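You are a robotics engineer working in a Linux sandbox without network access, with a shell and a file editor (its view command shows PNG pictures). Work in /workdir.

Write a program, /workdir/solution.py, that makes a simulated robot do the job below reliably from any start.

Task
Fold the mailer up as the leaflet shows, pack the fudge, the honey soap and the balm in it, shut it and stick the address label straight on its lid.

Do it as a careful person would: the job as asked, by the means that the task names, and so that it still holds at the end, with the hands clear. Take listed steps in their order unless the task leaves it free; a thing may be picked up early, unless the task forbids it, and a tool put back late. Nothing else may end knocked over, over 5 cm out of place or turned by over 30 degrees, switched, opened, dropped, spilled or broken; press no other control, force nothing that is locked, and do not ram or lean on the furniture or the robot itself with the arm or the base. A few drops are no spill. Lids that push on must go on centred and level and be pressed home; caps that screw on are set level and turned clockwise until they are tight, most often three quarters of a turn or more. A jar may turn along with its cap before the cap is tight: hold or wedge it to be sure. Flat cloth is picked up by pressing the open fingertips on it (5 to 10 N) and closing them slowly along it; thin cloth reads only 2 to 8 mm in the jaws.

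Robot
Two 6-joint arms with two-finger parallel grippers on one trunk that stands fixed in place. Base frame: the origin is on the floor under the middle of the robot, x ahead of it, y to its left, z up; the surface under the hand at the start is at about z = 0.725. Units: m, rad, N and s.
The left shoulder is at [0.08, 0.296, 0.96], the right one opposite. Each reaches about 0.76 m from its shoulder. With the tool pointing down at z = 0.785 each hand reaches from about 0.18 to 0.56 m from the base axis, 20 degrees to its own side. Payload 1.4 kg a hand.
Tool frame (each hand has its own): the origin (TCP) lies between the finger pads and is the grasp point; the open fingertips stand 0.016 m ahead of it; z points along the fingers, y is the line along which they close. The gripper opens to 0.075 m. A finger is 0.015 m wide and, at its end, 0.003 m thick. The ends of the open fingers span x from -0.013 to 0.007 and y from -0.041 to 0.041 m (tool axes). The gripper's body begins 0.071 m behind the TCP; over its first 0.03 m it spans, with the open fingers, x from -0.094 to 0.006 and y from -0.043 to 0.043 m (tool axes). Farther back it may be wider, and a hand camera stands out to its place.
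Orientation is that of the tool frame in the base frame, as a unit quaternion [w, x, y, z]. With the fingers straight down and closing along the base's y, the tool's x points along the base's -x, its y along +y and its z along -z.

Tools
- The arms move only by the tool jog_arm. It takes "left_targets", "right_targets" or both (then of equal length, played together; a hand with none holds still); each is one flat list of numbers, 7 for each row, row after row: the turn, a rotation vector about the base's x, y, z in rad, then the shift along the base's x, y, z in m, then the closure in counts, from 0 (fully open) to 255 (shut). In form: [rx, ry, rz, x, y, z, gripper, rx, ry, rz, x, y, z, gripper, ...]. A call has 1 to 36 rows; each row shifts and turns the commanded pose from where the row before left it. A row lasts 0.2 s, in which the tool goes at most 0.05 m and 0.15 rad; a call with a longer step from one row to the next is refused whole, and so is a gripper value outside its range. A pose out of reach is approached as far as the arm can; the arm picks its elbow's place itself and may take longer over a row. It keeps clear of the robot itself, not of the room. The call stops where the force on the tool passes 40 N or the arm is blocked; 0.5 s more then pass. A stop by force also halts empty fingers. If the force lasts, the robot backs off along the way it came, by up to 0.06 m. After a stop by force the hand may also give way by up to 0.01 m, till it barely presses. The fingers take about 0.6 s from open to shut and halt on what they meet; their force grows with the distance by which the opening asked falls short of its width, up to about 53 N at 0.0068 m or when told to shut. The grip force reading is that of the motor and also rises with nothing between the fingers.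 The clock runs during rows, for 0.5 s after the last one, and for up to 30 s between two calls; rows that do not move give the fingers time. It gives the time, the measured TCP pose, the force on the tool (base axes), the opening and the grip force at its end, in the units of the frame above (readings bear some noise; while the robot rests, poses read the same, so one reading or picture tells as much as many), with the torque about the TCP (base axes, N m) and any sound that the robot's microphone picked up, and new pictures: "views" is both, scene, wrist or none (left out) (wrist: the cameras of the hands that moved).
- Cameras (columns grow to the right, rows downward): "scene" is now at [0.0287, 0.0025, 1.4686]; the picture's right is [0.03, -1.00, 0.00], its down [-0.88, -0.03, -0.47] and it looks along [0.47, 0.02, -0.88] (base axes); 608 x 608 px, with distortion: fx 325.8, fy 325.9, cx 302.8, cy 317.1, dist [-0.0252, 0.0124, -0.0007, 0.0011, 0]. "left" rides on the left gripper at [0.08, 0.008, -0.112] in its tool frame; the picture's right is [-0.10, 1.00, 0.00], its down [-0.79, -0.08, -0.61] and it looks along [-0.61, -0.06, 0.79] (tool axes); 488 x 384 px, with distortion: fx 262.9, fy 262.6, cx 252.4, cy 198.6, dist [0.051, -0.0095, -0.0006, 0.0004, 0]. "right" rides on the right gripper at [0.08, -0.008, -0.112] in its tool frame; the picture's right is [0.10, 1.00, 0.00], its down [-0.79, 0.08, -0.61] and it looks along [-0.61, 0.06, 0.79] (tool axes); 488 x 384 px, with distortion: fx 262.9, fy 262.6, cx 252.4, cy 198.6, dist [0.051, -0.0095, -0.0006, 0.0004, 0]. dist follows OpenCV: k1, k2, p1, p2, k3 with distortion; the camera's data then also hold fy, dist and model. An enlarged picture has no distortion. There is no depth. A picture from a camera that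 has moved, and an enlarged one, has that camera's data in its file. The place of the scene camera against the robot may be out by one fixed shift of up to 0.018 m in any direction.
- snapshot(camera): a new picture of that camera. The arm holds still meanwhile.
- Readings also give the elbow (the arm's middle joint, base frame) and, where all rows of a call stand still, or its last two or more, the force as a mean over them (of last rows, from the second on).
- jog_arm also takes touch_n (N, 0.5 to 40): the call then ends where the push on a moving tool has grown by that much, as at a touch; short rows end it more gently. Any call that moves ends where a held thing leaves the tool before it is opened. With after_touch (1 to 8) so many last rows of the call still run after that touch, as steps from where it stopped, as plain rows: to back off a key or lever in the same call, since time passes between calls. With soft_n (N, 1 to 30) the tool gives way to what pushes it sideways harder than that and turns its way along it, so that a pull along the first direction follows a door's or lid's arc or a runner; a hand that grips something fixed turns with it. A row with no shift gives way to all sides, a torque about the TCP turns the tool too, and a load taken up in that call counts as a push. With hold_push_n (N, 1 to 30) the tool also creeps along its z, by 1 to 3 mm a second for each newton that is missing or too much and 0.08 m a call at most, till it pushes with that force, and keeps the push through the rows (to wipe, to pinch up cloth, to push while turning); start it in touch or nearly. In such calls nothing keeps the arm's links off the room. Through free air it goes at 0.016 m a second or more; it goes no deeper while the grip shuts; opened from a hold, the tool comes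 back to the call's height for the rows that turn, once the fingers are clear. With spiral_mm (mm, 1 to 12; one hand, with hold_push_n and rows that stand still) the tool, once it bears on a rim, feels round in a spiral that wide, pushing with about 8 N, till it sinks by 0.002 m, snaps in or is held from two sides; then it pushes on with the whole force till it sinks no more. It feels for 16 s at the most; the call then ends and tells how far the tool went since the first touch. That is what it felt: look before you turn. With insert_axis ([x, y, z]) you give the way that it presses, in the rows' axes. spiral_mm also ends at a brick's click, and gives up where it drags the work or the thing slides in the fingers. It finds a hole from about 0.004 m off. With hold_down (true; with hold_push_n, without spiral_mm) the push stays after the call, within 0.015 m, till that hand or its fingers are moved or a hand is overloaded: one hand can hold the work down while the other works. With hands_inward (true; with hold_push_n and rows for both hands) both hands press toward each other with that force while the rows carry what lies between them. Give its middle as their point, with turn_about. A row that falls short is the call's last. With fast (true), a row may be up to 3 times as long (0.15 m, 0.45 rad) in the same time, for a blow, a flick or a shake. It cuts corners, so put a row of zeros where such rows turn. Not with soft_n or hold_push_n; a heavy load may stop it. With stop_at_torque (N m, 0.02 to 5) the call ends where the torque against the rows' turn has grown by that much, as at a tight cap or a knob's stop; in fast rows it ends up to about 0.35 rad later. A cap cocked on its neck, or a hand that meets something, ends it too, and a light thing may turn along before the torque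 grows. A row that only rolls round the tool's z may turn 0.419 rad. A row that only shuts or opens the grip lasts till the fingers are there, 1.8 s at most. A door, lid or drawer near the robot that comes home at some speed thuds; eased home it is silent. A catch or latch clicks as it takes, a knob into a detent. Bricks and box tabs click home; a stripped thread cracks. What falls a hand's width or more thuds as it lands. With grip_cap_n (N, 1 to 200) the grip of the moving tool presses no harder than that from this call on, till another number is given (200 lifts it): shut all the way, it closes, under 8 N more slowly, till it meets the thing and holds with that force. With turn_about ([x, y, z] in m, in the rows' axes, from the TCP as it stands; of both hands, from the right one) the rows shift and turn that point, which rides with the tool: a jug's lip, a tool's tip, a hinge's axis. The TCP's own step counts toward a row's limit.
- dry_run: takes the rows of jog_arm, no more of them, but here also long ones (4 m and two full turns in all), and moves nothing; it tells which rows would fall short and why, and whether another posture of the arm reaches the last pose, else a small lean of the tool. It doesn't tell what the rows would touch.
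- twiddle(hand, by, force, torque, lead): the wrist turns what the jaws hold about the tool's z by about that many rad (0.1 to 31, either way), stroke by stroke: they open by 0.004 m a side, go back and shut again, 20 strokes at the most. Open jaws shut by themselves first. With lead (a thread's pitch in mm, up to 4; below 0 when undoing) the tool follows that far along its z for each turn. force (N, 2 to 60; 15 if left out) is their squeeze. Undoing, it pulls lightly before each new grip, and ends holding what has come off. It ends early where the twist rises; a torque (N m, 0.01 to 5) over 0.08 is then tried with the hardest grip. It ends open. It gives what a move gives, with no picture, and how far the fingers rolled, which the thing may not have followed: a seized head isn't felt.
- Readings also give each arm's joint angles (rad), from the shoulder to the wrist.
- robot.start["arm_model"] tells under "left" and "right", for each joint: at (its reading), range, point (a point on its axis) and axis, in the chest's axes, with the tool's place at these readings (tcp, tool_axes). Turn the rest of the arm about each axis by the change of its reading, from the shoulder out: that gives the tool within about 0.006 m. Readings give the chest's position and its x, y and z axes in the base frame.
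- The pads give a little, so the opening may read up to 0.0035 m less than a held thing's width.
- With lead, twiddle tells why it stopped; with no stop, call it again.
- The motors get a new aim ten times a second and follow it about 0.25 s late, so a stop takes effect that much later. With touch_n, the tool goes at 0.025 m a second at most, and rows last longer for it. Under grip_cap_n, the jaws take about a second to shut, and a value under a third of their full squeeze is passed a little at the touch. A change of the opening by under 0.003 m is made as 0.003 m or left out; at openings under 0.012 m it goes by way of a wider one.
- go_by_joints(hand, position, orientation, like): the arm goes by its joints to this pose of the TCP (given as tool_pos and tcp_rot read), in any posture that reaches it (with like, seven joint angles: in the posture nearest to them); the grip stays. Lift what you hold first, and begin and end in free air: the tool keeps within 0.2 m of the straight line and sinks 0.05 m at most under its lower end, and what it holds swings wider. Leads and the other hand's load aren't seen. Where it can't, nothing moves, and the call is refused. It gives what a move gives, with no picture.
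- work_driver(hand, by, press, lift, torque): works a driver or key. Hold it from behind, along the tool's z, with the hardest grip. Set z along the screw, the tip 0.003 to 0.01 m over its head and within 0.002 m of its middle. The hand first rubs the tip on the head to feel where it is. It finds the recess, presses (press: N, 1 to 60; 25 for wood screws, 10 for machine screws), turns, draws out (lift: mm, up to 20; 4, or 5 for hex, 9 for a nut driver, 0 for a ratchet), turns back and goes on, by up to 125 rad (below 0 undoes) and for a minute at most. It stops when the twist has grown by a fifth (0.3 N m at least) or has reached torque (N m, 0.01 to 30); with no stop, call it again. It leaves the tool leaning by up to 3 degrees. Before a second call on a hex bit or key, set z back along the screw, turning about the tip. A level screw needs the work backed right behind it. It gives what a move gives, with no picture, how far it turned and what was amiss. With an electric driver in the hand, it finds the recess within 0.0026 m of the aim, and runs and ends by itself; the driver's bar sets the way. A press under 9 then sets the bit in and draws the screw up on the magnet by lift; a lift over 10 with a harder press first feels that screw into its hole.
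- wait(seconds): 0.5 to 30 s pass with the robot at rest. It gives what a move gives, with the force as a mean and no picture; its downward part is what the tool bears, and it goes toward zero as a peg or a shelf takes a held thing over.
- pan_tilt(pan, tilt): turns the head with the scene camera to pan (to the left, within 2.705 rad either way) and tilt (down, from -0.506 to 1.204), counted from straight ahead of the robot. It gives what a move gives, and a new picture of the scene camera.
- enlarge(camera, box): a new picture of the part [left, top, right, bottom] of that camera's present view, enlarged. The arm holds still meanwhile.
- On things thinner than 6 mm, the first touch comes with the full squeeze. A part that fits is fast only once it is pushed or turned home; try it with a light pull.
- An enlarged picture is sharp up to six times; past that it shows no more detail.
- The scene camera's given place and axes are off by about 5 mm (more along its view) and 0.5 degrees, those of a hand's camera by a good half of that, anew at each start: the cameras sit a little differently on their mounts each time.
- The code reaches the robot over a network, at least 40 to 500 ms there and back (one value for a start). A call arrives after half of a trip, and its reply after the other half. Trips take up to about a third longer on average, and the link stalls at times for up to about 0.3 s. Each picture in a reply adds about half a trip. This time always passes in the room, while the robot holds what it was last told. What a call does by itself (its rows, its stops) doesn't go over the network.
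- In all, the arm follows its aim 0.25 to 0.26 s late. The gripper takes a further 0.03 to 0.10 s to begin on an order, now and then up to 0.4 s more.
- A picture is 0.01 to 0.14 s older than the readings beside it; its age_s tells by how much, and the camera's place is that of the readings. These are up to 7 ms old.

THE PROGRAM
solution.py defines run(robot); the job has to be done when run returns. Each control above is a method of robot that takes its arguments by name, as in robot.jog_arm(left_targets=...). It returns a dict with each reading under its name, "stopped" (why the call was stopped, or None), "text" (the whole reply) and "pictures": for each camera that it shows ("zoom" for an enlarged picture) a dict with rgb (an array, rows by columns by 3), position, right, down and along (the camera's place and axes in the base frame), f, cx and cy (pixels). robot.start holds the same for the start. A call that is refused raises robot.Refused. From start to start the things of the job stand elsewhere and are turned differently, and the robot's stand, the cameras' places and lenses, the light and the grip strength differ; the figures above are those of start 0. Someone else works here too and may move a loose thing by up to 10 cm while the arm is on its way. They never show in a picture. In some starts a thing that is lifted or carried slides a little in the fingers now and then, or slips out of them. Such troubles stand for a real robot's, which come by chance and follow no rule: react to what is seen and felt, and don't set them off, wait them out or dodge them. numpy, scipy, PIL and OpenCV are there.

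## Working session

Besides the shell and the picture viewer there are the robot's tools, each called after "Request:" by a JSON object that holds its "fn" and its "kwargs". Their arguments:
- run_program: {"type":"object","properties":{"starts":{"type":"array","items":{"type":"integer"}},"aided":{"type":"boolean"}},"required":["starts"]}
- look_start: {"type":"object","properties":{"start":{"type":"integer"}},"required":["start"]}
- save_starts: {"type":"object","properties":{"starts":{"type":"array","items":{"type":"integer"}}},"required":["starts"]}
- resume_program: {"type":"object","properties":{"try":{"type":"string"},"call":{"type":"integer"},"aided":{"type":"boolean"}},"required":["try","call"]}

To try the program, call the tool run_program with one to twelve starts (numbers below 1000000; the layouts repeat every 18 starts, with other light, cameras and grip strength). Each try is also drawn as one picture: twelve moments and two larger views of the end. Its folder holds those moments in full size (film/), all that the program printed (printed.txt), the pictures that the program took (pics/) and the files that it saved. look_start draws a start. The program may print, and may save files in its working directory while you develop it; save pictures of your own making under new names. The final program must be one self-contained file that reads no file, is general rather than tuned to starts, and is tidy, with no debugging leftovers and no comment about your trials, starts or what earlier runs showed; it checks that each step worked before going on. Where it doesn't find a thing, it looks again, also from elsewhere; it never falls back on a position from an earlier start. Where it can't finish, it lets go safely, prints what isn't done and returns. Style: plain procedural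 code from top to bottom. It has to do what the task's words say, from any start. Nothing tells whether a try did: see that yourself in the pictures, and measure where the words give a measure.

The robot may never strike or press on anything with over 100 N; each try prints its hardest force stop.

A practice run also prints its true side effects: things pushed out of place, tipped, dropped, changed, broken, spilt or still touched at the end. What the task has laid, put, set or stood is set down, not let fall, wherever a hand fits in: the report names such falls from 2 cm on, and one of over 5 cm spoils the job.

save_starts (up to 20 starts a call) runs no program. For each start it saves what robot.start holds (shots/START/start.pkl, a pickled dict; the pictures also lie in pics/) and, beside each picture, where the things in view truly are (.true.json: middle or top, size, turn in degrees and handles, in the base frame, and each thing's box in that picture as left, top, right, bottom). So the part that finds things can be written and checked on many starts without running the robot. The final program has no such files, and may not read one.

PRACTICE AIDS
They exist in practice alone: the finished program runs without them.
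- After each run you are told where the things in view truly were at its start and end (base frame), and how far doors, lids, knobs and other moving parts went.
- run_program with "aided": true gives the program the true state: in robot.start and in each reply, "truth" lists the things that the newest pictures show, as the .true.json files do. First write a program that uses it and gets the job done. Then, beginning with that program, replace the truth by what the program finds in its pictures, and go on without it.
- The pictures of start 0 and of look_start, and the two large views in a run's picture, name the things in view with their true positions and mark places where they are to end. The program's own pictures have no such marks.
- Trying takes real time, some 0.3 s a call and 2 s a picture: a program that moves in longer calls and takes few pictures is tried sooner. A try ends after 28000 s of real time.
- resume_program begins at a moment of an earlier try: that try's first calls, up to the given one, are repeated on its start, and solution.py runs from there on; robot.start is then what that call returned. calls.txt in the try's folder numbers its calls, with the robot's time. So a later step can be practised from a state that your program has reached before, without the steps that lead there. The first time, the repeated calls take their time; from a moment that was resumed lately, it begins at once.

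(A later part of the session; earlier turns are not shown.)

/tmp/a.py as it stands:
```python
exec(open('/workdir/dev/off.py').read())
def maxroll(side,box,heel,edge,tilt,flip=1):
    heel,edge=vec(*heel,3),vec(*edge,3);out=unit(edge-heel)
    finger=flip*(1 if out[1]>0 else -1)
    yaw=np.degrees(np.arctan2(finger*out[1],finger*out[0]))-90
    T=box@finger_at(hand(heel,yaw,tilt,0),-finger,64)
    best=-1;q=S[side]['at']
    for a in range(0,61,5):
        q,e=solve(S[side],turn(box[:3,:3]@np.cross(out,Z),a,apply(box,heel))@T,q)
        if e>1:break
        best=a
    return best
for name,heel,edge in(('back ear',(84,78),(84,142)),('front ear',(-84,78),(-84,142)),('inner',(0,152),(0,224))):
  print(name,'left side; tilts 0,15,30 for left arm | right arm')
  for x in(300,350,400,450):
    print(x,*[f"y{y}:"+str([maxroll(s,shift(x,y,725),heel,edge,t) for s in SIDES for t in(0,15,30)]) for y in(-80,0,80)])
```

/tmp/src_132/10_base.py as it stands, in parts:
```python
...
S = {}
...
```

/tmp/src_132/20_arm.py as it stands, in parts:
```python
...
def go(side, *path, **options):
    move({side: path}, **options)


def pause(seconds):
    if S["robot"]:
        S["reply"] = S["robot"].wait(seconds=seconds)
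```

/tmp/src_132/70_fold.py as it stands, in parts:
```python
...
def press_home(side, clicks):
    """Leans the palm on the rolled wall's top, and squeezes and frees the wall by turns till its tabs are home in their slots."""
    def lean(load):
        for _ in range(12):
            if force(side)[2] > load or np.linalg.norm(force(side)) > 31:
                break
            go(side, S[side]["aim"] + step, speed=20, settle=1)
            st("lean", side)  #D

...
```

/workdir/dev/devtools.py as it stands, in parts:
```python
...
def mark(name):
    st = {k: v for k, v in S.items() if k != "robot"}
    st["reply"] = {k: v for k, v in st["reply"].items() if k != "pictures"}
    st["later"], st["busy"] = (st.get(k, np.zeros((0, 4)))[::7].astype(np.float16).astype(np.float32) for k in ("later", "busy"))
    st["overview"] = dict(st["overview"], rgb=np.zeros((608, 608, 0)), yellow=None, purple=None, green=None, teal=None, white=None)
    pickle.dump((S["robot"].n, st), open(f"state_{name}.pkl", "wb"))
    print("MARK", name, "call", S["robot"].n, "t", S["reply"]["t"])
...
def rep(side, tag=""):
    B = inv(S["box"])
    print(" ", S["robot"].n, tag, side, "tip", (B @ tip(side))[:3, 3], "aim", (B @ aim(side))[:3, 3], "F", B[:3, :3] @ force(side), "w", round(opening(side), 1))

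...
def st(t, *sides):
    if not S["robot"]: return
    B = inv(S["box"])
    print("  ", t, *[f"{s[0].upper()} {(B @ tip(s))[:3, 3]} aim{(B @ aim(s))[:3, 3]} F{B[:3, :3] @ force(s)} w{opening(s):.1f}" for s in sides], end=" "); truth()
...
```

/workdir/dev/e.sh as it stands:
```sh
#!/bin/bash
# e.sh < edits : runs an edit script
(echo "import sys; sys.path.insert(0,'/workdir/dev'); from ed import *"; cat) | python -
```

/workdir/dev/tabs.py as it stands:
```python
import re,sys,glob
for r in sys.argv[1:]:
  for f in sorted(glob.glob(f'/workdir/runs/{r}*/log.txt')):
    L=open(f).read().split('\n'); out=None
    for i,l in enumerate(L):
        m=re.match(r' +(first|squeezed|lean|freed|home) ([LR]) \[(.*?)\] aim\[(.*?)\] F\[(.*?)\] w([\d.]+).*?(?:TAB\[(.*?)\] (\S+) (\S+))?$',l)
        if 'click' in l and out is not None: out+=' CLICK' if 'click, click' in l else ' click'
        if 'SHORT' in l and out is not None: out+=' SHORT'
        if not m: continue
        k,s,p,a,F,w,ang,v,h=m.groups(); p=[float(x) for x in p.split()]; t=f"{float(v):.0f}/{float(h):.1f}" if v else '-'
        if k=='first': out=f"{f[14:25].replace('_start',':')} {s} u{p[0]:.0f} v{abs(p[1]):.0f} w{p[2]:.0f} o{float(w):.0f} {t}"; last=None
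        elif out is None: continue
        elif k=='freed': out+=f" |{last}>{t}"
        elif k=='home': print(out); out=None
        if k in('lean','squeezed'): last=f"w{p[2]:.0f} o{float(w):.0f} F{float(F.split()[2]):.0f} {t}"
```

```bash
cd /workdir && awk '/MARK rears/,/Could not/' runs/142_start54/log.txt | cut -c1-330 | tail -n 75
```

```text
cpu 2.4 MARK rears call 296 t 529.1
   look 0.0046 False
   handle R [-58.1 -38.1  24.4] aim[-63.9 -48.1  18.5] F[ 0.2 -1.2  8.6] w2.1 T 304  box[399, 19, 726],-87,0 B=73 F=90 L=-27 Rbe=85 Rfe=86
  SEEN  [404.4  13.5] 3.0 lw=38 b=74 l=-29 lbe=-17 rbe=86 f=92 lfe=-2 rfe=88
   ear L [-28.3  57.5  30.3] aim[-32.2  52.5  32.2] F[1.  1.3 0.5] w0.0 T 314  box[400, 19, 726],-87,0 B=73 F=90 Lbe=-18 Lfe=150 Rbe=85 Rfe=86
   detour left (0, 70, 0) (0.5,) 24 21
   ear L [42.3 56.6 35.6] aim[48.  53.1 35.2] F[-2.2  0.6  1.8] w0.0 T 325  box[400, 19, 726],-87,0 B=68 F=90 Lbe=148 Lfe=86 Lw=39 Rbe=85 Rfe=86
   tilted R [-57.1 -51.8  44.8] aim[-58.1 -52.8  44.7] F[0.8 1.1 3.7] w2.1 T 333  box[400, 12, 762],-87,23 B=87 F=90 Lbe=85 Rbe=85 Rfe=86 Ro=23
   under L [-16.6 183.5 110.8] aim[-15.  179.  114.7] F[ 0.9  1.7 -1.8] w0.0 T 335  box[400, 12, 763],-87,23 B=87 F=90 Lfe=86 Lo=1 Rbe=85 Rfe=86 Ro=23
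   lowered L [-15.7 161.1  91.5] aim[-15.  157.6  93.2] F[-0.7  1.6  0.8] w0.0 R [-58.2 -37.5  24.5] aim[-65.  -50.2  16. ] F[ 2.7  0.2 11.7] w2.1 T 338  box[399, 20, 727],-87,0 F=90 Lbe=85 Lfe=87 Li=5 Lw=39 Lo=51 Lt=6 Rbe=85 Rfe=86 Ro=9
   look 0.0064 False
   raised L [-14.9 127.4 109.2] aim[-14.8 125.3 110.4] F[ 2.1  2.  -3.5] w0.0 R [-58.  -37.1  24.5] aim[-64.9 -49.8  16. ] F[ 1.1  0.9 11.8] w2.1 T 341  box[399, 20, 727],-87,0 F=90 Lbe=86 Lfe=88 Li=4 Lw=39 Lo=71 Lt=6 Rbe=85 Rfe=86 Ro=9
  SEEN  [404.   13.4] 3.3 lw=41 b=88 l=-31 lbe=91 rbe=87 f=93 lfe=88 rfe=88 lo=71 lt=4 li=7
   (88, 20, 16) L [-12.4  84.4  77.3] aim[-10.2  81.3  75.1] F[-1.2  5.4  3.1] w73.8 T 342  box[399, 20, 726],-87,0 F=90 Lbe=90 Lfe=90 Li=13 Lw=39 Lo=90 Lt=15 Rbe=85 Rfe=86 Ro=9
   (91, 42, 20) L [ 5.4 72.1 64.8] aim[ 7.1 68.8 66.1] F[ 1.2  0.6 -1.2] w70.0 T 343  box[399, 19, 726],-88,0 F=90 Lbe=90 Lfe=90 Li=11 Lw=39 Lo=90 Lt=54 Rbe=85 Rfe=86 Ro=9
   (91, 55, 38) L [16.9 67.4 51.4] aim[19.3 64.3 53.5] F[ 1.   0.1 -0.9] w62.3 T 344  box[400, 18, 726],-88,0 B=85 F=90 Lbe=90 Lfe=90 Li=10 Lw=39 Lo=90 Lt=84 Rbe=85 Rfe=86
   (91, 68, 50) L [26.5 70.2 39.5] aim[30.2 66.3 40.4] F[-2.4  2.1  4.4] w52.8 T 345  box[400, 18, 726],-88,0 B=85 F=90 Lbe=90 Lfe=90 Li=19 Lw=39 Lo=90 Lt=96 Rbe=85 Rfe=86
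   (91, 78, 66) L [34.6 74.7 29.3] aim[36.2 72.1 29. ] F[-2.4  1.2  2.6] w37.4 T 346  box[401, 18, 726],-88,0 B=86 F=90 Lbe=90 Lfe=90 Li=46 Lw=39 Lo=90 Lt=98 Rbe=85 Rfe=86
   (91, 77, 86) L [36.6 81.8 26.1] aim[34.5 80.3 22.7] F[-6.9  2.1  8.5] w25.2 T 347  box[401, 18, 726],-88,0 B=86 F=90 Lbe=90 Lfe=90 Li=63 Lo=90 Lt=96 Rbe=85 Rfe=86 Ro=9 TAB[90.4, 96.5, 63.4] 64.67 3.42
   (90, 72, 102) L [36.8 83.2 26.7] aim[29.  86.3 18.4] F[0.1 2.5 8.2] w17.1 T 348  box[402, 17, 726],-89,0 B=86 F=90 Lbe=92 Lfe=93 Li=100 Lw=39 Lo=90 Lt=72 Rbe=85 Rfe=86 TAB[90.5, 71.5, 100.4] 77.93 3.16
   first L [36.5 83.5 26.5] aim[29.  86.3 18.4] F[-0.5  1.9  9. ] w17.1 T 349  box[402, 17, 726],-89,0 B=86 F=90 Lbe=92 Lfe=93 Li=101 Lw=39 Lo=90 Lt=71 Rbe=85 Rfe=86 TAB[90.5, 71.4, 100.7] 78.16 3.14
   look 0.0112 False
   squeezed L [31.5 88.2 26.5] aim[23.9 91.  18.4] F[-1.   1.1  8.1] w16.4 T 354  box[402, 17, 726],-89,0 B=86 F=90 Lbe=92 Lfe=92 Li=102 Lw=39 Lo=90 Lt=71 L=-26 Rbe=85 TAB[90.5, 70.6, 102.3] 79.07 3.12
   lean L [32.4 88.1 25. ] aim[22.  92.  15.2] F[-2.5  3.   9.6] w16.8 T 355  box[404, 16, 726],-88,0 B=86 F=90 Lbe=92 Lfe=92 Li=103 Lw=39 Lo=90 Lt=70 L=-26 Rbe=85 TAB[90.5, 70.5, 102.6] 79.30 3.11
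   lean L [33.  87.6 24.8] aim[20.2 93.1 12. ] F[-3.3  3.3 11.6] w16.8 T 356  box[404, 16, 726],-88,0 B=86 F=90 Lbe=92 Lfe=92 Li=103 Lw=39 Lo=90 Lt=70 L=-26 Rbe=85 TAB[90.5, 70.4, 102.7] 79.30 3.12
   lean L [33.  87.7 23.5] aim[18.3 94.2  8.9] F[-2.9  1.7 12.9] w16.8 T 357  box[404, 16, 726],-88,0 B=86 F=90 Lbe=92 Lfe=92 Li=103 Lw=39 Lo=90 Lt=70 L=-26 Rbe=85 TAB[90.5, 70.4, 102.8] 79.41 3.11
   lean L [33.  88.6 22.5] aim[16.4 95.3  5.7] F[-3.   2.6 16.4] w17.1 T 358  box[404, 16, 726],-88,0 B=86 F=90 Lbe=92 Lfe=92 Li=103 Lw=39 Lo=90 Lt=70 L=-26 Rbe=85 TAB[90.5, 70.4, 102.8] 79.41 3.11
   lean L [33.4 89.6 21.8] aim[14.5 96.4  2.6] F[-6.4  2.9 24.7] w17.1 T 359  box[404, 16, 726],-88,0 B=86 F=90 Lbe=92 Lfe=92 Li=103 Lw=39 Lo=90 Lt=70 L=-26 Rbe=85 TAB[90.5, 70.5, 102.8] 79.52 3.09
   lean L [33.5 89.9 20.8] aim[12.5 97.5 -0.4] F[-6.9  4.  30.2] w17.1 T 360  box[404, 16, 726],-88,0 B=86 F=90 Lbe=92 Lfe=92 Li=103 Lw=39 Lo=90 Lt=71 L=-26 Rbe=85 TAB[90.5, 70.6, 102.8] 79.63 3.06
   freed L [33.5 89.9 20.8] aim[12.5 97.5 -0.4] F[-5.7  2.9 29.9] w17.1 T 361  box[404, 16, 726],-88,0 B=86 F=90 Lbe=92 Lfe=92 Li=103 Lw=39 Lo=90 Lt=71 L=-26 Rbe=85 TAB[90.5, 70.6, 102.8] 79.63 3.06
   squeezed L [34.2 84.6 28.2] aim[31.5 88.2 26.5] F[-0.3  1.   0.9] w8.8 T 363  box[404, 9, 727],-88,1 B=86 F=86 Lbe=90 Lfe=90 Li=113 Lw=39 Lo=90 Lt=67 L=-26 Rbe=85 TAB[90.4, 67.3, 112.7] 87.12 3.08
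   lean L [34.7 84.  27.8] aim[29.7 89.2 23.2] F[-1.6  1.8  4.4] w8.8 T 364  box[405, 9, 727],-88,1 B=86 F=86 Lbe=90 Lfe=90 Li=113 Lw=39 Lo=90 Lt=67 L=-26 Rbe=85 TAB[90.4, 67.2, 112.8] 87.12 3.09
   lean L [35.1 83.3 25.8] aim[27.9 90.2 20. ] F[-1.1  0.5  6.3] w8.8 T 365  box[405, 8, 726],-88,0 B=86 F=86 Lbe=90 Lfe=90 Li=113 Lw=39 Lo=90 Lt=67 L=-26 Rbe=85 TAB[90.4, 67.2, 112.7] 87.01 3.09
   lean L [34.3 83.3 24.4] aim[26.1 91.2 16.7] F[-4.7  3.9 13.3] w8.8 T 366  box[405, 8, 726],-88,0 B=86 F=86 Lbe=90 Lfe=90 Li=113 Lw=39 Lo=90 Lt=67 L=-26 Rbe=85 TAB[90.4, 67.3, 112.7] 87.12 3.08
   lean L [35.1 84.  24.6] aim[24.3 92.2 13.5] F[-4.4  3.  13.3] w8.8 T 367  box[406, 8, 726],-88,0 B=86 F=86 Lbe=90 Lfe=90 Li=113 Lw=39 Lo=90 Lt=67 L=-26 Rbe=85 TAB[90.4, 67.3, 112.6] 87.00 3.08
   lean L [35.2 83.4 24.3] aim[22.4 93.3 10.3] F[-3.7  3.9 18.4] w8.8 T 368  box[406, 8, 727],-88,0 B=86 F=86 Lbe=90 Lfe=90 Li=113 Lw=39 Lo=90 Lt=67 L=-26 Rbe=85 TAB[90.4, 67.3, 112.6] 87.00 3.08
   lean L [34.1 83.4 23.1] aim[20.5 94.3  7.2] F[-5.6  4.1 23.9] w8.8 T 369  box[406, 8, 727],-88,0 B=86 F=86 Lbe=90 Lfe=90 Li=112 Lw=39 Lo=90 Lt=67 L=-26 Rbe=85 TAB[90.4, 67.4, 112.5] 87.00 3.07
   lean L [34.4 83.1 23.3] aim[18.6 95.4  4. ] F[-5.1  4.3 27.7] w8.8 T 370  box[406, 7, 727],-88,0 B=86 F=86 Lbe=90 Lfe=90 Li=112 Lw=39 Lo=90 Lt=68 L=-26 Rbe=85 TAB[90.4, 67.5, 112.5] 87.11 3.06
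   [SHORT] 371 left  row 1 (row 1: the arm can't take that pose from this posture; short by 0.0 m and 0.14 rad)
   freed L [38.1 79.9 27.7] aim[38.1 79.9 27.7] F[0.1 0.9 0.6] w17.1 T 371  box[409, 8, 726],-87,0 B=85 F=85 Lbe=89 Lfe=89 Li=99 Lw=39 Lo=89 Lt=72 L=-26 Rbe=85 TAB[89.2, 72.4, 98.6] 76.95 3.57
   lean L [42.8 80.6 30.8] aim[36.3 80.9 24.3] F[-7.7  0.7 25.8] w17.1 T 372  box[410, 7, 726],-88,0 B=85 F=85 Lbe=89 Lfe=89 Li=95 Lw=39 Lo=89 Lt=76 L=-26 Rbe=85 TAB[89.1, 76.2, 95.0] 77.04 3.13
   squeezed L [37.6 84.2 28. ] aim[31.5 88.2 26.5] F[ 2.6 -1.1 13.7] w13.6 T 374  box[411, 9, 727],-86,0 B=85 F=85 Lbe=89 Lfe=89 Li=98 Lw=39 Lo=89 Lt=74 L=-26 Rbe=85 TAB[89.3, 74.2, 97.8] 77.98 3.16
   lean L [39.6 83.5 28.4] aim[29.7 89.2 23.2] F[-5.7  2.3 22.5] w13.6 T 375  box[411, 9, 726],-86,0 B=85 F=85 Lbe=89 Lfe=89 Li=98 Lw=39 Lo=89 Lt=74 L=-26 Rbe=85 TAB[89.3, 74.2, 97.9] 78.09 3.15
   lean L [38.5 83.3 26.7] aim[27.9 90.2 20. ] F[-4.4  4.6 27.6] w13.6 T 376  box[411, 9, 726],-86,0 B=85 F=85 Lbe=89 Lfe=89 Li=98 Lw=39 Lo=89 Lt=74 L=-26 Rbe=85 TAB[89.4, 74.0, 98.2] 78.21 3.12
   freed L [39.3 83.  27.7] aim[27.9 90.2 20. ] F[-4.9 -0.9 26.2] w17.5 T 377  box[411, 9, 727],-86,0 B=85 F=85 Lbe=89 Lfe=89 Li=97 Lw=39 Lo=89 Lt=75 L=-26 Rbe=85 TAB[89.2, 74.9, 97.1] 77.96 3.11
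   squeezed L [37.6 85.5 28.5] aim[31.5 88.2 26.5] F[ 1.9 -1.4 13. ] w12.9 T 379  box[411, 9, 727],-86,0 B=85 F=85 Lbe=89 Lfe=89 Li=102 Lw=39 Lo=89 Lt=72 L=-26 Rbe=85 TAB[89.4, 72.0, 101.7] 79.94 3.13
   lean L [38.5 84.4 28.6] aim[29.7 89.2 23.2] F[-1.4  0.8 22.3] w12.9 T 380  box[411, 9, 727],-86,0 B=85 F=85 Lbe=89 Lfe=89 Li=102 Lw=39 Lo=89 Lt=72 L=-26 Rbe=85 TAB[89.4, 72.0, 101.7] 79.94 3.13
   lean L [37.1 85.  27.5] aim[27.9 90.2 20. ] F[-1.7  0.9 25.7] w12.9 T 381  box[411, 9, 727],-86,0 B=85 F=85 Lbe=89 Lfe=89 Li=102 Lw=39 Lo=89 Lt=72 L=-26 Rbe=85 TAB[89.4, 72.1, 101.6] 79.93 3.12
   lean L [38.  85.9 25.5] aim[26.1 91.2 16.7] F[-4.   2.2 27.8] w12.9 T 382  box[411, 9, 726],-86,0 B=85 F=85 Lbe=89 Lfe=89 Li=102 Lw=39 Lo=89 Lt=72 L=-26 Rbe=85 TAB[89.4, 72.1, 101.6] 79.93 3.12
   freed L [38.6 83.7 27.5] aim[26.1 91.2 16.7] F[-2.7 -0.2 26.7] w17.8 T 383  box[411, 9, 728],-86,1 B=85 F=85 Lbe=89 Lfe=89 Li=101 Lw=39 Lo=89 Lt=73 L=-26 Rbe=85 TAB[89.4, 72.9, 100.7] 79.79 3.04
   home L [38.7 83.6 27.7] aim[26.1 91.2 16.7] F[-2.7  0.8 26.2] w17.8 T 384  box[411, 9, 727],-86,0 B=85 F=85 Lbe=89 Lfe=89 Li=100 Lw=39 Lo=89 Lt=73 L=-26 Rbe=85 TAB[89.3, 73.3, 100.0] 79.45 3.06
   detour left (0, 0, 60) (0, 1) 10 3
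   look 0.1528 False
   look 0.0053 True
Could not fold the left ears and side wall: the mailer is not where it was.
```

```bash
cd /workdir; cat dev/x.py | head -60; cat dev/build.py | head -80
```

```text
def run(robot):
    restore(robot); S["tries"]=0
    set_aside("fudge"); goods("end")
#!/usr/bin/env python3
"""build.py EXPERIMENT [RUN MARK]  -> solution.py"""
import os,sys,glob,pickle,zlib,base64
src=''.join(open(f).read() for f in sorted(glob.glob('/workdir/src/*.py')))
FINAL=sys.argv[1]=='final'
if FINAL: src=''.join(l for l in src.splitlines(True) if not l.rstrip().endswith('#D'))
else: src+=open('/workdir/dev/devtools.py').read()
if len(sys.argv)>2:
    B=[]
    for run,mark in zip(sys.argv[2::2],sys.argv[3::2]):
        d=glob.glob(f'/workdir/runs/{run}*')[0]
        b=open(f'{d}/state_{mark}.pkl','rb').read();B.append(base64.b64encode(zlib.compress(b)));print('resume',d.split('/')[-1],'call',pickle.loads(b)[0])
    src+='STATE=%r\n'%B
if not FINAL: src+='V=%s\n'%os.environ.get('V','None')+open(f'/workdir/dev/{sys.argv[1]}.py').read()
compile(src,'s','exec')
open('/workdir/solution.py','w').write(src)
import symtable, builtins
def undefined(src):
    top=symtable.symtable(src,'s','exec'); known={s.get_name() for s in top.get_symbols() if s.is_assigned() or s.is_imported() or s.is_namespace()}|set(dir(builtins))|{'STATE'}
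    def walk(t):
        for s in t.get_symbols():
            if s.is_global() and s.is_referenced() and s.get_name() not in known: print('UNDEFINED',s.get_name(),'in',t.get_name())
        for c in t.get_children(): walk(c)
    walk(top)
undefined(src)

if FINAL:
    import re
    for n in re.findall(r'^(?:def )?([A-Za-z_]+)(?:\(| =)',src,re.M):
        if n!='run' and len(re.findall(r'\b'+n+r'\b',src))<2: print('UNUSED',n)
```

```bash
cd /workdir && python dev/tabs.py 13 14 | cut -c1-260 | tail -n 70
```

```text
130:36 L u38 v83 w28 o16 79/3.1 |w21 o16 F28 81/3.0>81/3.0 |w23 o9 F29 87/3.5>79/3.1 |w22 o9 F30 87/2.9>86/1.8 CLICK
130:36 R u36 v82 w26 o17 77/3.2 |w20 o16 F27 80/3.1>80/3.1 CLICK |w20 o9 F29 87/2.4>87/-0.1
130:37 L u32 v88 w22 o13 87/2.8 CLICK |w20 o13 F22 87/1.6>86/1.7
130:37 R u39 v86 w28 o15 81/3.1 |w20 o15 F26 82/3.0>82/3.0 |w22 o9 F29 87/3.4>84/2.9 CLICK |w22 o10 F29 87/1.7>87/1.0
130:38 L u37 v84 w28 o16 79/3.1 |w22 o15 F29 82/3.0>82/3.0 |w25 o9 F28 87/3.4>78/3.1 CLICK |w23 o10 F30 87/1.6>87/0.6
130:38 R u36 v82 w27 o18 75/3.2 |w20 o18 F28 77/3.1>78/3.1 CLICK |w22 o9 F29 87/2.6>87/0.6
130:39 L u37 v84 w28 o16 79/3.1 |w22 o17 F28 81/3.0>80/3.1 |w21 o9 F31 87/3.1>84/2.9 |w23 o9 F27 87/3.0>86/1.8 CLICK
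130:39 R u36 v85 w26 o14 82/3.0 CLICK |w20 o11 F21 87/1.5>86/0.9
130:40 L u37 v83 w28 o18 76/3.2 |w22 o18 F27 78/3.1>78/3.1 CLICK |w23 o9 F28 87/3.0>86/1.3
130:40 R u36 v83 w26 o17 77/3.2 |w18 o17 F27 78/3.1>78/3.1 CLICK |w21 o9 F27 87/2.5>86/1.1
130:41 L u39 v85 w27 o14 85/3.0 CLICK |w23 o10 F20 87/1.6>86/1.6
130:41 R u36 v84 w26 o17 78/3.1 |w21 o17 F29 80/3.1>80/3.1 CLICK |w24 o9 F27 87/3.1>87/0.5
130:42 L u37 v86 w27 o17 79/3.1 |w22 o14 F28 83/3.0>83/3.0 |w23 o9 F29 87/3.3>83/3.0 CLICK |w22 o9 F27 87/1.6>87/-0.1
130:42 R u31 v87 w20 o11 87/1.4 |w19 o11 F18 87/0.9>86/0.7
130:43 L u34 v85 w25 o17 79/3.1 CLICK |w21 o10 F22 87/1.6>86/1.2
130:43 R u37 v82 w27 o17 77/3.2 |w21 o17 F30 80/3.1>80/3.1 CLICK |w22 o9 F27 87/3.0>87/0.7
130:44 L u38 v83 w28 o16 79/3.1 |w22 o16 F29 82/3.0>82/3.0 |w23 o8 F30 87/3.4>81/3.0 CLICK |w24 o9 F27 87/2.2>87/0.2
130:44 R u36 v81 w27 o18 74/3.2 |w20 o19 F26 77/3.1>81/3.1 SHORT |w20 o9 F28 87/2.7>85/2.9 |w24 o10 F26 85/2.9>85/2.9 |w27 o10 F26 85/2.9>85/2.9
130:44 R u36 v85 w27 o11 87/2.8 CLICK |w18 o10 F27 87/1.6>87/0.2
130:46 L u36 v84 w26 o17 80/3.1 |w20 o16 F30 81/3.1>81/3.0 CLICK |w23 o9 F27 87/2.9>87/0.7
130:46 R u40 v85 w28 o17 78/3.1 |w22 o17 F26 80/3.1>80/3.1 |w22 o9 F31 87/2.9>85/2.9 CLICK |w23 o9 F27 87/1.6>87/0.3
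130:47 L u37 v85 w27 o18 77/3.2 |w20 o17 F29 78/3.1>78/3.1 CLICK |w24 o9 F29 87/3.0>87/1.0
130:47 R u38 v83 w28 o18 76/3.2 |w21 o17 F28 78/3.1>78/3.1 |w24 o9 F28 87/3.1>84/2.9 CLICK |w22 o10 F30 87/1.5>87/0.2
130:52 L u36 v85 w23 o14 84/3.0 |w21 o14 F30 85/2.9>85/2.9 |w23 o9 F29 87/3.4>79/3.1 CLICK |w21 o10 F29 87/2.4>87/1.0
130:52 R u34 v86 w24 o11 87/2.7 CLICK |w20 o12 F21 87/1.6>87/0.9
142:53 L u38 v86 w27 o15 83/3.0 CLICK |w21 o12 F18 87/1.6>86/1.7
142:53 R u39 v86 w26 o14 83/3.0 |w21 o15 F28 84/2.9>84/2.9 |w24 o9 F29 87/3.5>80/3.1 CLICK |w22 o10 F27 87/1.2>87/0.4
142:54 L u36 v84 w26 o17 78/3.1 |w21 o17 F30 80/3.1>80/3.1 SHORT |w23 o9 F28 87/3.1>77/3.6 |w27 o14 F28 78/3.1>78/3.1 |w26 o13 F28 80/3.1>80/3.0
142:55 L u33 v87 w22 o14 85/2.9 |w20 o14 F31 85/2.9>85/2.9 |w22 o9 F32 87/3.4>80/3.1 SHORT |w22 o9 F27 87/3.0>77/4.0 |w25 o16 F30 77/3.2>77/3.1
142:56 L u38 v86 w28 o10 87/3.0 CLICK |w20 o9 F28 87/2.3>87/-0.1
142:56 R u33 v88 w23 o13 85/2.9 |w21 o14 F28 85/2.9>86/2.9 |w21 o9 F28 87/3.4>83/3.0 CLICK |w21 o10 F27 87/2.0>87/0.8
142:57 L u37 v85 w28 o18 78/3.1 |w21 o16 F28 80/3.1>80/3.1 |w22 o9 F30 87/3.2>84/2.9 CLICK |w23 o9 F26 87/2.6>87/0.7
142:57 R u38 v82 w28 o18 75/3.2 |w18 o18 F28 77/3.1>73/3.2 CLICK |w23 o9 F28 87/2.7>87/0.5
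142:58 L u34 v85 w24 o17 78/3.2 CLICK |w22 o11 F20 87/1.6>86/1.4
142:58 R u38 v84 w27 o17 77/3.2 |w18 o18 F27 78/3.1>78/3.1 |w21 o9 F30 87/3.1>86/2.9 CLICK |w22 o9 F26 87/2.8>87/0.6
142:59 L u38 v84 w28 o16 78/3.1 |w20 o16 F27 81/3.1>81/3.0 |w25 o9 F28 87/3.2>82/3.0 CLICK |w23 o9 F28 87/1.6>87/1.1
142:59 R u34 v85 w23 o15 83/3.0 CLICK |w20 o11 F20 87/1.6>86/1.5
142:60 L u35 v85 w27 o16 80/3.1 |w21 o16 F28 82/3.0>82/3.0 |w23 o9 F28 87/3.1>86/2.9 CLICK |w24 o9 F28 87/2.9>86/1.6
142:60 R u37 v84 w27 o17 77/3.2 |w19 o17 F28 79/3.1>79/3.1 CLICK |w24 o8 F26 87/3.0>87/0.6
142:61 L u34 v85 w24 o16 80/3.1 CLICK |w20 o10 F27 87/1.7>86/1.1
142:61 R u38 v85 w26 o15 80/3.1 |w21 o16 F28 81/3.0>81/3.1 |w23 o9 F27 87/3.2>82/3.0 CLICK |w21 o10 F26 87/1.6>87/0.7
142:62 L u32 v87 w23 o13 85/3.0 CLICK |w20 o12 F27 87/1.3>87/0.8
142:62 R u34 v87 w23 o15 83/3.0 SHORT |w20 o14 F27 85/2.9>86/2.9 CLICK |w26 o8 F26 87/2.5>87/-0.1
142:62 R u32 v88 w24 o12 87/0.3 |w16 o12 F30 87/-0.0>87/-0.1 |w15 o9 F29 87/0.1>87/-0.1 |w17 o9 F27 87/0.0>87/-0.1 SHORT |w17 o11 F28 87/0.0>86/0.2
142:62 R u30 v87 w22 o11 87/0.1 SHORT |w16 o11 F28 87/-0.0>86/0.2 |w24 o9 F27 87/0.0>87/0.1 |w23 o9 F27 87/-0.0>87/0.0 |w24 o10 F27 87/0.0>87/0.0
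142:62 R u32 v88 w22 o11 87/0.3 SHORT |w17 o11 F29 87/-0.0>86/0.2 |w24 o9 F27 87/0.0>87/0.1 |w23 o9 F26 87/0.0>87/0.1 |w22 o10 F27 87/0.0>87/0.1
142:63 L u39 v86 w28 o17 78/3.1 |w23 o17 F27 78/3.1>78/3.1 CLICK |w26 o9 F26 87/3.0>86/1.3
142:63 R u37 v84 w27 o16 78/3.1 |w19 o16 F27 79/3.1>79/3.1 |w21 o9 F27 87/3.1>86/2.9 CLICK |w19 o10 F29 87/1.7>87/-0.1
142:64 L u38 v86 w28 o16 81/3.1 CLICK |w22 o11 F19 87/1.6>86/1.2
142:64 R u37 v82 w28 o18 75/3.2 |w21 o18 F27 77/3.1>72/3.3 CLICK |w23 o9 F26 87/2.9>86/0.8
```

```bash
cd /workdir && cp -r src /tmp/src_142 && cat dev/r.py dev/a.py; sed -n 1,200p dev/devtools.py | cut -c1-220
```

```text
def run(robot):
    restore(robot)
    drive(S["at"], *(V or ())[:2])
def run(robot):
    robot = Counting(robot, 0)
    robot.truth.update({t["name"]: t for t in robot.start.get("truth", [])})
    begin(robot)
    drive(None, *(V or ()))


# ---------------------------------------------------------------- DEV ONLY
import pickle, base64, zlib, traceback, time
DEBUG, WHY, LOOK = 1, [], False
np.set_printoptions(precision=1, suppress=True, linewidth=220)
_log, say = open("log.txt", "w", buffering=1), print
def print(*a, **k):
    if S.get("robot", 1): say(*a, **k, file=_log)
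class Counting:
    def __init__(self, robot, n): self.r, self.n, self.start, self.Refused, self.truth = robot, n, robot.start, robot.Refused, {}
    def __getattr__(self, name):
        def f(**kw):
            self.n += 1
            out = getattr(self.r, name)(**kw)
            if out.get("truth"): self.truth.update({t["name"]: t for t in out["truth"]}); self.fresh = {t["name"]: t for t in out["truth"]}
            if out.get("stopped"): print("   [stop]", self.n, str(out["stopped"])[:150])
            for k, v in out.items():
                if "out of reach" in k: print("   [SHORT]", self.n, k[:5], v[:150])
            if name in ("jog_arm", "wait"):
                for line in out["text"].split("\n"):
                    if not re.match(r"t:|left[_ ]|right[_ ]|chest|head pan|stops so far|stopped|truth|picture", line) and line.strip(): print("   [note]", self.n, line[:160])
            return out
        return f
def mark(name):
    st = {k: v for k, v in S.items() if k != "robot"}
    st["reply"] = {k: v for k, v in st["reply"].items() if k != "pictures"}
    st["later"], st["busy"] = (st.get(k, np.zeros((0, 4)))[::7].astype(np.float16).astype(np.float32) for k in ("later", "busy"))
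    st["overview"] = dict(st["overview"], rgb=np.zeros((608, 608, 0)), yellow=None, purple=None, green=None, teal=None, white=None)
    pickle.dump((S["robot"].n, st), open(f"state_{name}.pkl", "wb"))
    print("MARK", name, "call", S["robot"].n, "t", S["reply"]["t"])
def restore(robot):
    n, st = min((pickle.loads(zlib.decompress(base64.b64decode(b))) for b in STATE),
                key=lambda s: np.abs(np.subtract(s[1]["reply"]["left_joint angles"], robot.start["left_joint angles"])).sum() + abs(s[1]["reply"]["t"] - robot.start["t"]))
    S.clear(); S.update(st); S["robot"] = Counting(robot, n)
    S.setdefault("things", {}); S.setdefault("firm", set()); S.setdefault("inside", {n for n in GOODS if n not in S["things"]})
    for sd in SIDES: S[sd].setdefault("load", []); S[sd].setdefault("lost", False)
SHORT = {"front wall": "F", "back wall": "B", "lid": "L", "tuck flap": "T", "front ear": "fe", "back ear": "be", "outer wall": "o", "wall top": "t", "inner wall": "i", "lid wing": "w"}
def truth(tag="", look=None):
    if not S["robot"]: return
    if LOOK if look is None else look:
        close_up(apply(S["box"], [(-130, -200, 0), (-130, 200, 0), (200, 200, 150), (200, -200, 150)]))
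    out = []
    for n, t in sorted(getattr(S["robot"], "fresh", {}).items()):
        if "now" in t:
            n = n[7:]; pre = ""
            for sd in SIDES:
                if n.startswith(sd): pre = sd[0].upper(); n = n[len(sd) + 1:]
            if abs(t["now"]) > 0.6: out.append(f"{pre}{SHORT.get(n, n)}={t['now']:.0f}")
        elif n == "mailer": out.insert(0, f"box{[round(1e3 * c) for c in t['centre']]},{t['yaw']:.0f},{t['tilt']}")
    F = getattr(S["robot"], "fresh", {})
    for sd in SIDES:
        a = [F.get(f"mailer {sd} {k}", {}).get("now") for k in ("outer wall", "wall top", "inner wall")]
        if None not in a and a[2] > 60 and f"{sd} inner" not in S["firm"]:
            p = apply(panel_pose("left inner", dict(zip(("left outer", "left top", "left inner"), a))), (0, 227, 1.5)); out.append(f"TAB{a} {p[1]:.2f} {p[2]:.2f}")
    print("T", S["robot"].n, tag, " ".join(out))
def rep(side, tag=""):
    B = inv(S["box"])
    print(" ", S["robot"].n, tag, side, "tip", (B @ tip(side))[:3, 3], "aim", (B @ aim(side))[:3, 3], "F", B[:3, :3] @ force(side), "w", round(opening(side), 1))

def show(tag=""):
    B = S["box"]
    print("  SEEN", tag, B[:2, 3], round(heading(B), 1), " ".join("".join(w[0] for w in k.split()) + f"={v:.0f}" for k, v in S["angles"].items() if abs(v) > 0.5 and k not in S["firm"]))
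def overlay(name, view=None):
    view = view or close_up(np.vstack([corners(n, S["box"], S["angles"]) for n in PANELS]), 12)
    im = view["rgb"].astype(np.uint8).copy()
    for n in PANELS:
        c = project(view, corners(n, S["box"], S["angles"])); k = len(c) // 2
        cv2.polylines(im, [np.round(c[k:] * 16).astype(np.int32)], True, (255, 0, 0), 1, cv2.LINE_AA, 4)
    cv2.imwrite(name + ".png", im[..., ::-1])
def photo(name, camera=None):
    if not S["robot"]: return
    v = snapshot(camera) if camera else close_up(apply(S["box"], [(-130, -170, 0), (-130, 170, 0), (120, 170, 150), (120, -170, 150)]))
    cv2.imwrite(name + ".png", v["rgb"].astype(np.uint8)[..., ::-1])
def side_hand(p, az, el, spin=0): return hand(p, -az, 0, -(90 - el)) @ turn(Z, spin)
def st(t, *sides):
    if not S["robot"]: return
    B = inv(S["box"])
    print("  ", t, *[f"{s[0].upper()} {(B @ tip(s))[:3, 3]} aim{(B @ aim(s))[:3, 3]} F{B[:3, :3] @ force(s)} w{opening(s):.1f}" for s in sides], end=" "); truth()
def wz(name, side, box=(190, 110, 310, 200)):
    im = S["robot"].enlarge(camera=side, box=list(box))["pictures"]["zoom"]["rgb"]
    cv2.imwrite(name + ".png", im[..., :3][..., ::-1])
def zoom(name, *pts, margin=10):
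    v = close_up(apply(S["box"], pts), margin)
    cv2.imwrite(name + ".png", v["rgb"].astype(np.uint8)[..., ::-1])
def true_pose(t):
    return shift(1e3 * np.array(t["centre"])) @ turn(Z, t["yaw"])
def goods(tag):
    if not S["robot"]: return
    T = S["robot"].truth
    if "mailer" not in T: return
    B = inv(shift(0, 0, -1.5) @ true_pose(T["mailer"]) @ turn(Z, 90))
    if tag == "held": print("     tip", (inv(S["box"]) @ tip("left"))[:3, 3], end="")
    print("   G", tag, *[f"{k} {(B @ true_pose(T[k]))[:3, 3]} {wrap(heading(B @ true_pose(T[k])), 180):.0f} t{T[k]['tilt']}" for k in ("fudge", "honey soap", "balm") if k in T])
def lab(tag):
    if not S["robot"]: return
    v = close_up(apply(tip("right") if tag in ("around", "bent", "shut", "lifted") else label_spot(), [(80, 80, 60), (-80, -80, 60), (80, -80, -20), (-80, 80, -20)]))
    im = v["rgb"].astype(np.uint8).copy()
    for q in project(v, apply(tip("right"), [(0, 0, 0), (86, 0, -135), (6, 0, -70)])): cv2.circle(im, tuple(int(c) for c in q), 3, (255, 0, 0), -1)
    cv2.imwrite("lab_" + tag + ".png", im[..., ::-1])
    T = S["robot"].truth; t = T.get("address label")
    if t: B = inv(shift(0, 0, -1.5) @ true_pose(T["mailer"]) @ turn(Z, 90)) @ true_pose(t) @ turn(Z, 90)
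    if t and tag in ("around", "shut", "lifted", "above"): print("     in hand", apply(inv(tip("right")) @ S["box"], B[:3, 3]), "q", np.degrees(joints("right")), "lag", round(lag("right"), 1))
    print("   LAB", S["robot"].n, tag, force("right"), round(opening("right"), 1), t and (B[:3, 3], round(heading(B)), t["tilt"], t["foot_top_z"]))
NAMES = ["cal left", "calibrate", "ready", "back", "second", "front", "rears", "lside", "rside", "topack", "fudge", "soap", "balm", "tuck", "rwing", "lwing", "shut", "label"]
SHORTS = {what: name for (what, _), name in zip(JOB, NAMES)}
def drive(first=None, last=None, tries=1):
    S.setdefault("later", np.zeros((0, 4)))
    if first: S["way"] = None
    if isinstance(S.get("busy"), tuple): S["busy"] = S["busy"][0]
    for what, step in JOB[NAMES.index(first) + 1 if first else 0:NAMES.index(last) + 1 if last else None]:
        t0, name = time.process_time(), SHORTS[what]
        try:
            if tries == 1:
                S["tries"] = 0; step()
            else: attempt(what, step)
        except (Failed, S["robot"].Refused) as why:
            print("FAILED", name, why); say("GAVE UP", name, str(why)[:100]); truth(look=True); photo("failed_" + name)
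            if tries > 1:
                with contextlib.suppress(Failed, S["robot"].Refused): retreat()
            return
        S["at"] = name; print("cpu", round(time.process_time() - t0, 1), end=" "); mark(name)
    say("ALL DONE")
```

```bash
cd /workdir && dev/e.sh <<'E'
rep('''    press_home(side, clicks)
    go(side, 50.0, settle=1)''','''    if S["robot"]: mark("rolled" + side)  #D
    press_home(side, clicks)
    go(side, 50.0, settle=1)''')
cut('''    for squeeze in (None, 50, 20, 6):''','''    pause(2)
    st("home", side)''','''    for _ in range(3):
        go(side, spot, speed=30)
        for squeeze in (50, 25, 17, 12, 8, 5, 3):
            go(side, 0.0, grip_cap_n=squeeze, settle=4 if squeeze == 50 else 2)
            st(f"cap{squeeze}", side)  #D
            lean(18 if squeeze == 50 else 25)
            if S["clicks"] > clicks:
                break
        if S["clicks"] > clicks:
            break
    go(side, 0.0, grip_cap_n=3, settle=2)
    lean(22)
''')
E
sed -n '/^def press_home/,/^def across/p' src/70_fold.py; V='("rside",1)' python dev/build.py r 142_start54 rears 142_start55 rears 142_start62 lside 130_start44 lside
```

```text
def press_home(side, clicks):
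    """Leans the palm on the rolled wall's top, and squeezes and frees the wall by turns till its tabs are home in their slots."""
    def lean(load):
        for _ in range(12):
            if force(side)[2] > load or np.linalg.norm(force(side)) > 31:
                break
            go(side, S[side]["aim"] + step, speed=20, settle=1)
            st("lean", side)  #D

    go(side, 0.0, grip_cap_n=10, settle=4)
    st("first", side)  #D
    leave_handle(OTHER[side])
    spot = tip(side)
    if not S["robot"]:
        return go(side, up(-12, spot), spot)
    step = reached(side, up(-1.5, true_tip(S[side], loaded(side, spot, -1.5 * Z, (6, 0, -75))))) - reached(side, spot)
    for _ in range(3):
        go(side, spot, speed=30)
        for squeeze in (50, 25, 17, 12, 8, 5, 3):
            go(side, 0.0, grip_cap_n=squeeze, settle=4 if squeeze == 50 else 2)
            st(f"cap{squeeze}", side)  #D
            lean(18 if squeeze == 50 else 25)
            if S["clicks"] > clicks:
                break
        if S["clicks"] > clicks:
            break
    go(side, 0.0, grip_cap_n=3, settle=2)
    lean(22)
    pause(2)
    st("home", side)  #D
    go(side, up(3, tip(side)), speed=30)


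def across(p, pitch, side, outward=37):
resume 142_start54 call 296
resume 142_start55 call 288
resume 142_start62 call 392
resume 130_start44 call 385
```

Request:
{"fn": "resume_program", "kwargs": {"try": "142_start54", "call": 296, "aided": true}}

```text
start 54: the program ran to its end; ended at 730 s after 133 calls; force stops 0; side effects: none; picture: runs/143_start54/film.png
truly, at the start (base frame, m): mailer middle [0.406, -0.031, 0.726], turned -90.0 degrees; fudge middle [0.55, 0.192, 0.734], turned 158.0 degrees; mailer inside top [0.41, -0.031, 0.728], turned -90.0 degrees; honey soap middle [0.38, 0.367, 0.734], turned -55.0 degrees; balm middle [0.502, 0.295, 0.734], turned 175.0 degrees; address label middle [0.464, -0.336, 0.8], turned -123.0 degrees; mailer front wall middle [0.318, -0.031, 0.726], turned to 0.0 degrees (shut 90.0, open 0.0); mailer right front ear middle [0.319, -0.146, 0.726], turned to -0.0 degrees (shut 90.0, open 0.0); mailer left inner wall middle [0.405, 0.164, 0.726], turned to 0.0 degrees (shut 90.0, open 0.0); mailer left front ear middle [0.319, 0.084, 0.726], turned to -0.0 degrees (shut 90.0, open 0.0); mailer left wall top middle [0.405, 0.129, 0.726], turned to 0.0 degrees (shut 90.0, open 0.0); mailer right outer wall middle [0.406, -0.156, 0.726], turned to -0.0 degrees (shut 90.0, open 0.0); mailer left outer wall middle [0.406, 0.094, 0.726], turned to -0.0 degrees (shut 90.0, open 0.0); mailer right wall top middle [0.406, -0.19, 0.726], turned to 0.0 degrees (shut 90.0, open 0.0); mailer right inner wall middle [0.406, -0.225, 0.726], turned to 0.0 degrees (shut 90.0, open 0.0); mailer back wall middle [0.494, -0.03, 0.726], turned to -0.0 degrees (shut 90.0, open 0.0)
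truly, at the end (base frame, m): mailer middle [0.41, 0.031, 0.726], turned -86.0 degrees; fudge middle [0.559, 0.454, 0.734], turned 136.0 degrees; mailer inside top [0.414, 0.031, 0.728], turned -86.0 degrees; honey soap middle [0.38, 0.367, 0.734], turned -55.0 degrees; balm middle [0.507, 0.365, 0.734], turned 176.0 degrees; address label middle [0.464, -0.336, 0.8], turned -123.0 degrees; label feeder middle [0.498, -0.358, 0.762], turned -123.0 degrees; mailer left lid wing middle [0.473, 0.138, 0.844], turned to 31.7 degrees (shut 90.0, open 0.0); mailer left wall top middle [0.403, 0.121, 0.79], turned to 89.5 degrees (shut 90.0, open 0.0); mailer left front ear middle [0.371, 0.119, 0.757], turned to 89.5 degrees (shut 90.0, open 0.0); mailer left outer wall middle [0.402, 0.124, 0.758], turned to 89.6 degrees (shut 90.0, open 0.0); mailer left inner wall middle [0.403, 0.117, 0.759], turned to 89.9 degrees (shut 90.0, open 0.0)
truly, parts that move: mailer front wall turns from 90 (shut) to 0 (open) degrees: 0 at the start, 0 to 141.2 on the way, 89.9 at the end; mailer right front ear turns from 90 (shut) to 0 (open) degrees: -0 at the start, -13 to 150 on the way, 89.5 at the end; mailer left inner wall turns from 90 (shut) to 0 (open) degrees: 0 at the start, 0 to 113.9 on the way, 89.9 at the end; mailer left front ear turns from 90 (shut) to 0 (open) degrees: -0 at the start, -13 to 150.5 on the way, 89.5 at the end; mailer left wall top turns from 90 (shut) to 0 (open) degrees: 0 at the start, 0 to 97.6 on the way, 89.5 at the end; mailer right outer wall turns from 90 (shut) to 0 (open) degrees: -0 at the start, -0 to 90.4 on the way, 89.6 at the end; mailer left outer wall turns from 90 (shut) to 0 (open) degrees: -0 at the start, -0.1 to 90.5 on the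 way, 89.6 at the end; mailer right wall top turns from 90 (shut) to 0 (open) degrees: 0 at the start, 0 to 99.4 on the way, 90.9 at the end
ALL DONE
```

Request:
{"fn": "resume_program", "kwargs": {"try": "142_start55", "call": 288, "aided": true}}

```text
start 55: the program ran to its end; ended at 865 s after 149 calls; force stops 0; side effects: none; picture: runs/144_start55/film.png
truly, at the start (base frame, m): mailer middle [0.337, -0.008, 0.726], turned -115.0 degrees; fudge middle [0.491, 0.413, 0.734], turned 173.0 degrees; mailer inside top [0.341, -0.009, 0.728], turned -115.0 degrees; honey soap middle [0.326, 0.395, 0.734], turned 41.0 degrees; balm middle [0.422, 0.311, 0.734], turned -79.0 degrees; address label middle [0.413, -0.265, 0.8], turned -107.0 degrees; mailer left front ear middle [0.308, 0.133, 0.727], turned to 0.0 degrees (shut 90.0, open 0.0); mailer front wall middle [0.258, 0.03, 0.726], turned to 0.0 degrees (shut 90.0, open 0.0); mailer left inner wall middle [0.42, 0.168, 0.727], turned to 0.0 degrees (shut 90.0, open 0.0); mailer right front ear middle [0.21, -0.075, 0.727], turned to -0.0 degrees (shut 90.0, open 0.0); mailer left wall top middle [0.405, 0.137, 0.727], turned to 0.0 degrees (shut 90.0, open 0.0); mailer right outer wall middle [0.284, -0.121, 0.727], turned to 0.0 degrees (shut 90.0, open 0.0); mailer left outer wall middle [0.391, 0.105, 0.727], turned to 0.0 degrees (shut 90.0, open 0.0); mailer right wall top middle [0.269, -0.152, 0.727], turned to 0.0 degrees (shut 90.0, open 0.0); mailer back wall middle [0.417, -0.045, 0.726], turned to 0.0 degrees (shut 90.0, open 0.0); mailer right inner wall middle [0.255, -0.183, 0.727], turned to 0.0 degrees (shut 90.0, open 0.0)
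truly, at the end (base frame, m): mailer middle [0.403, 0.102, 0.726], turned -86.0 degrees; fudge middle [0.507, 0.468, 0.734], turned -91.0 degrees; mailer inside top [0.407, 0.102, 0.728], turned -86.0 degrees; honey soap middle [0.326, 0.395, 0.734], turned 41.0 degrees; balm middle [0.386, 0.477, 0.734], turned -34.0 degrees; address label middle [0.413, -0.265, 0.8], turned -107.0 degrees; label feeder middle [0.451, -0.277, 0.762], turned -107.0 degrees; mailer left lid wing middle [0.469, 0.208, 0.844], turned to 30.8 degrees (shut 90.0, open 0.0); mailer left wall top middle [0.397, 0.192, 0.79], turned to 87.5 degrees (shut 90.0, open 0.0); mailer left front ear middle [0.366, 0.19, 0.757], turned to 89.5 degrees (shut 90.0, open 0.0); mailer left outer wall middle [0.397, 0.195, 0.758], turned to 89.6 degrees (shut 90.0, open 0.0); mailer left inner wall middle [0.398, 0.188, 0.759], turned to 91.8 degrees (shut 90.0, open 0.0); mailer left back ear middle [0.429, 0.194, 0.757], turned to 89.5 degrees (shut 90.0, open 0.0); mailer tuck flap middle [0.524, 0.11, 0.912], turned to -0.8 degrees (shut 90.0, open 0.0); mailer lid middle [0.486, 0.107, 0.838], turned to -26.5 degrees (shut 90.0, open 0.0)
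truly, parts that move: mailer left front ear turns from 90 (shut) to 0 (open) degrees: 0 at the start, -11.2 to 152.5 on the way, 89.5 at the end; mailer front wall turns from 90 (shut) to 0 (open) degrees: 0 at the start, 0 to 140.3 on the way, 89.3 at the end; mailer left inner wall turns from 90 (shut) to 0 (open) degrees: 0 at the start, 0 to 109.4 on the way, 91.8 at the end; mailer right front ear turns from 90 (shut) to 0 (open) degrees: -0 at the start, -11.2 to 148.8 on the way, 89.5 at the end; mailer left wall top turns from 90 (shut) to 0 (open) degrees: 0 at the start, 0 to 98 on the way, 87.5 at the end; mailer right outer wall turns from 90 (shut) to 0 (open) degrees: 0 at the start, 0 to 90.4 on the way, 89.6 at the end; mailer left outer wall turns from 90 (shut) to 0 (open) degrees: 0 at the start, -0.1 to 90.4 on the way, 89.6 at the end; mailer right wall top turns from 90 (shut) to 0 (open) degrees: 0 at the start, 0 to 99.4 on the way, 90.9 at the end
ALL DONE
```

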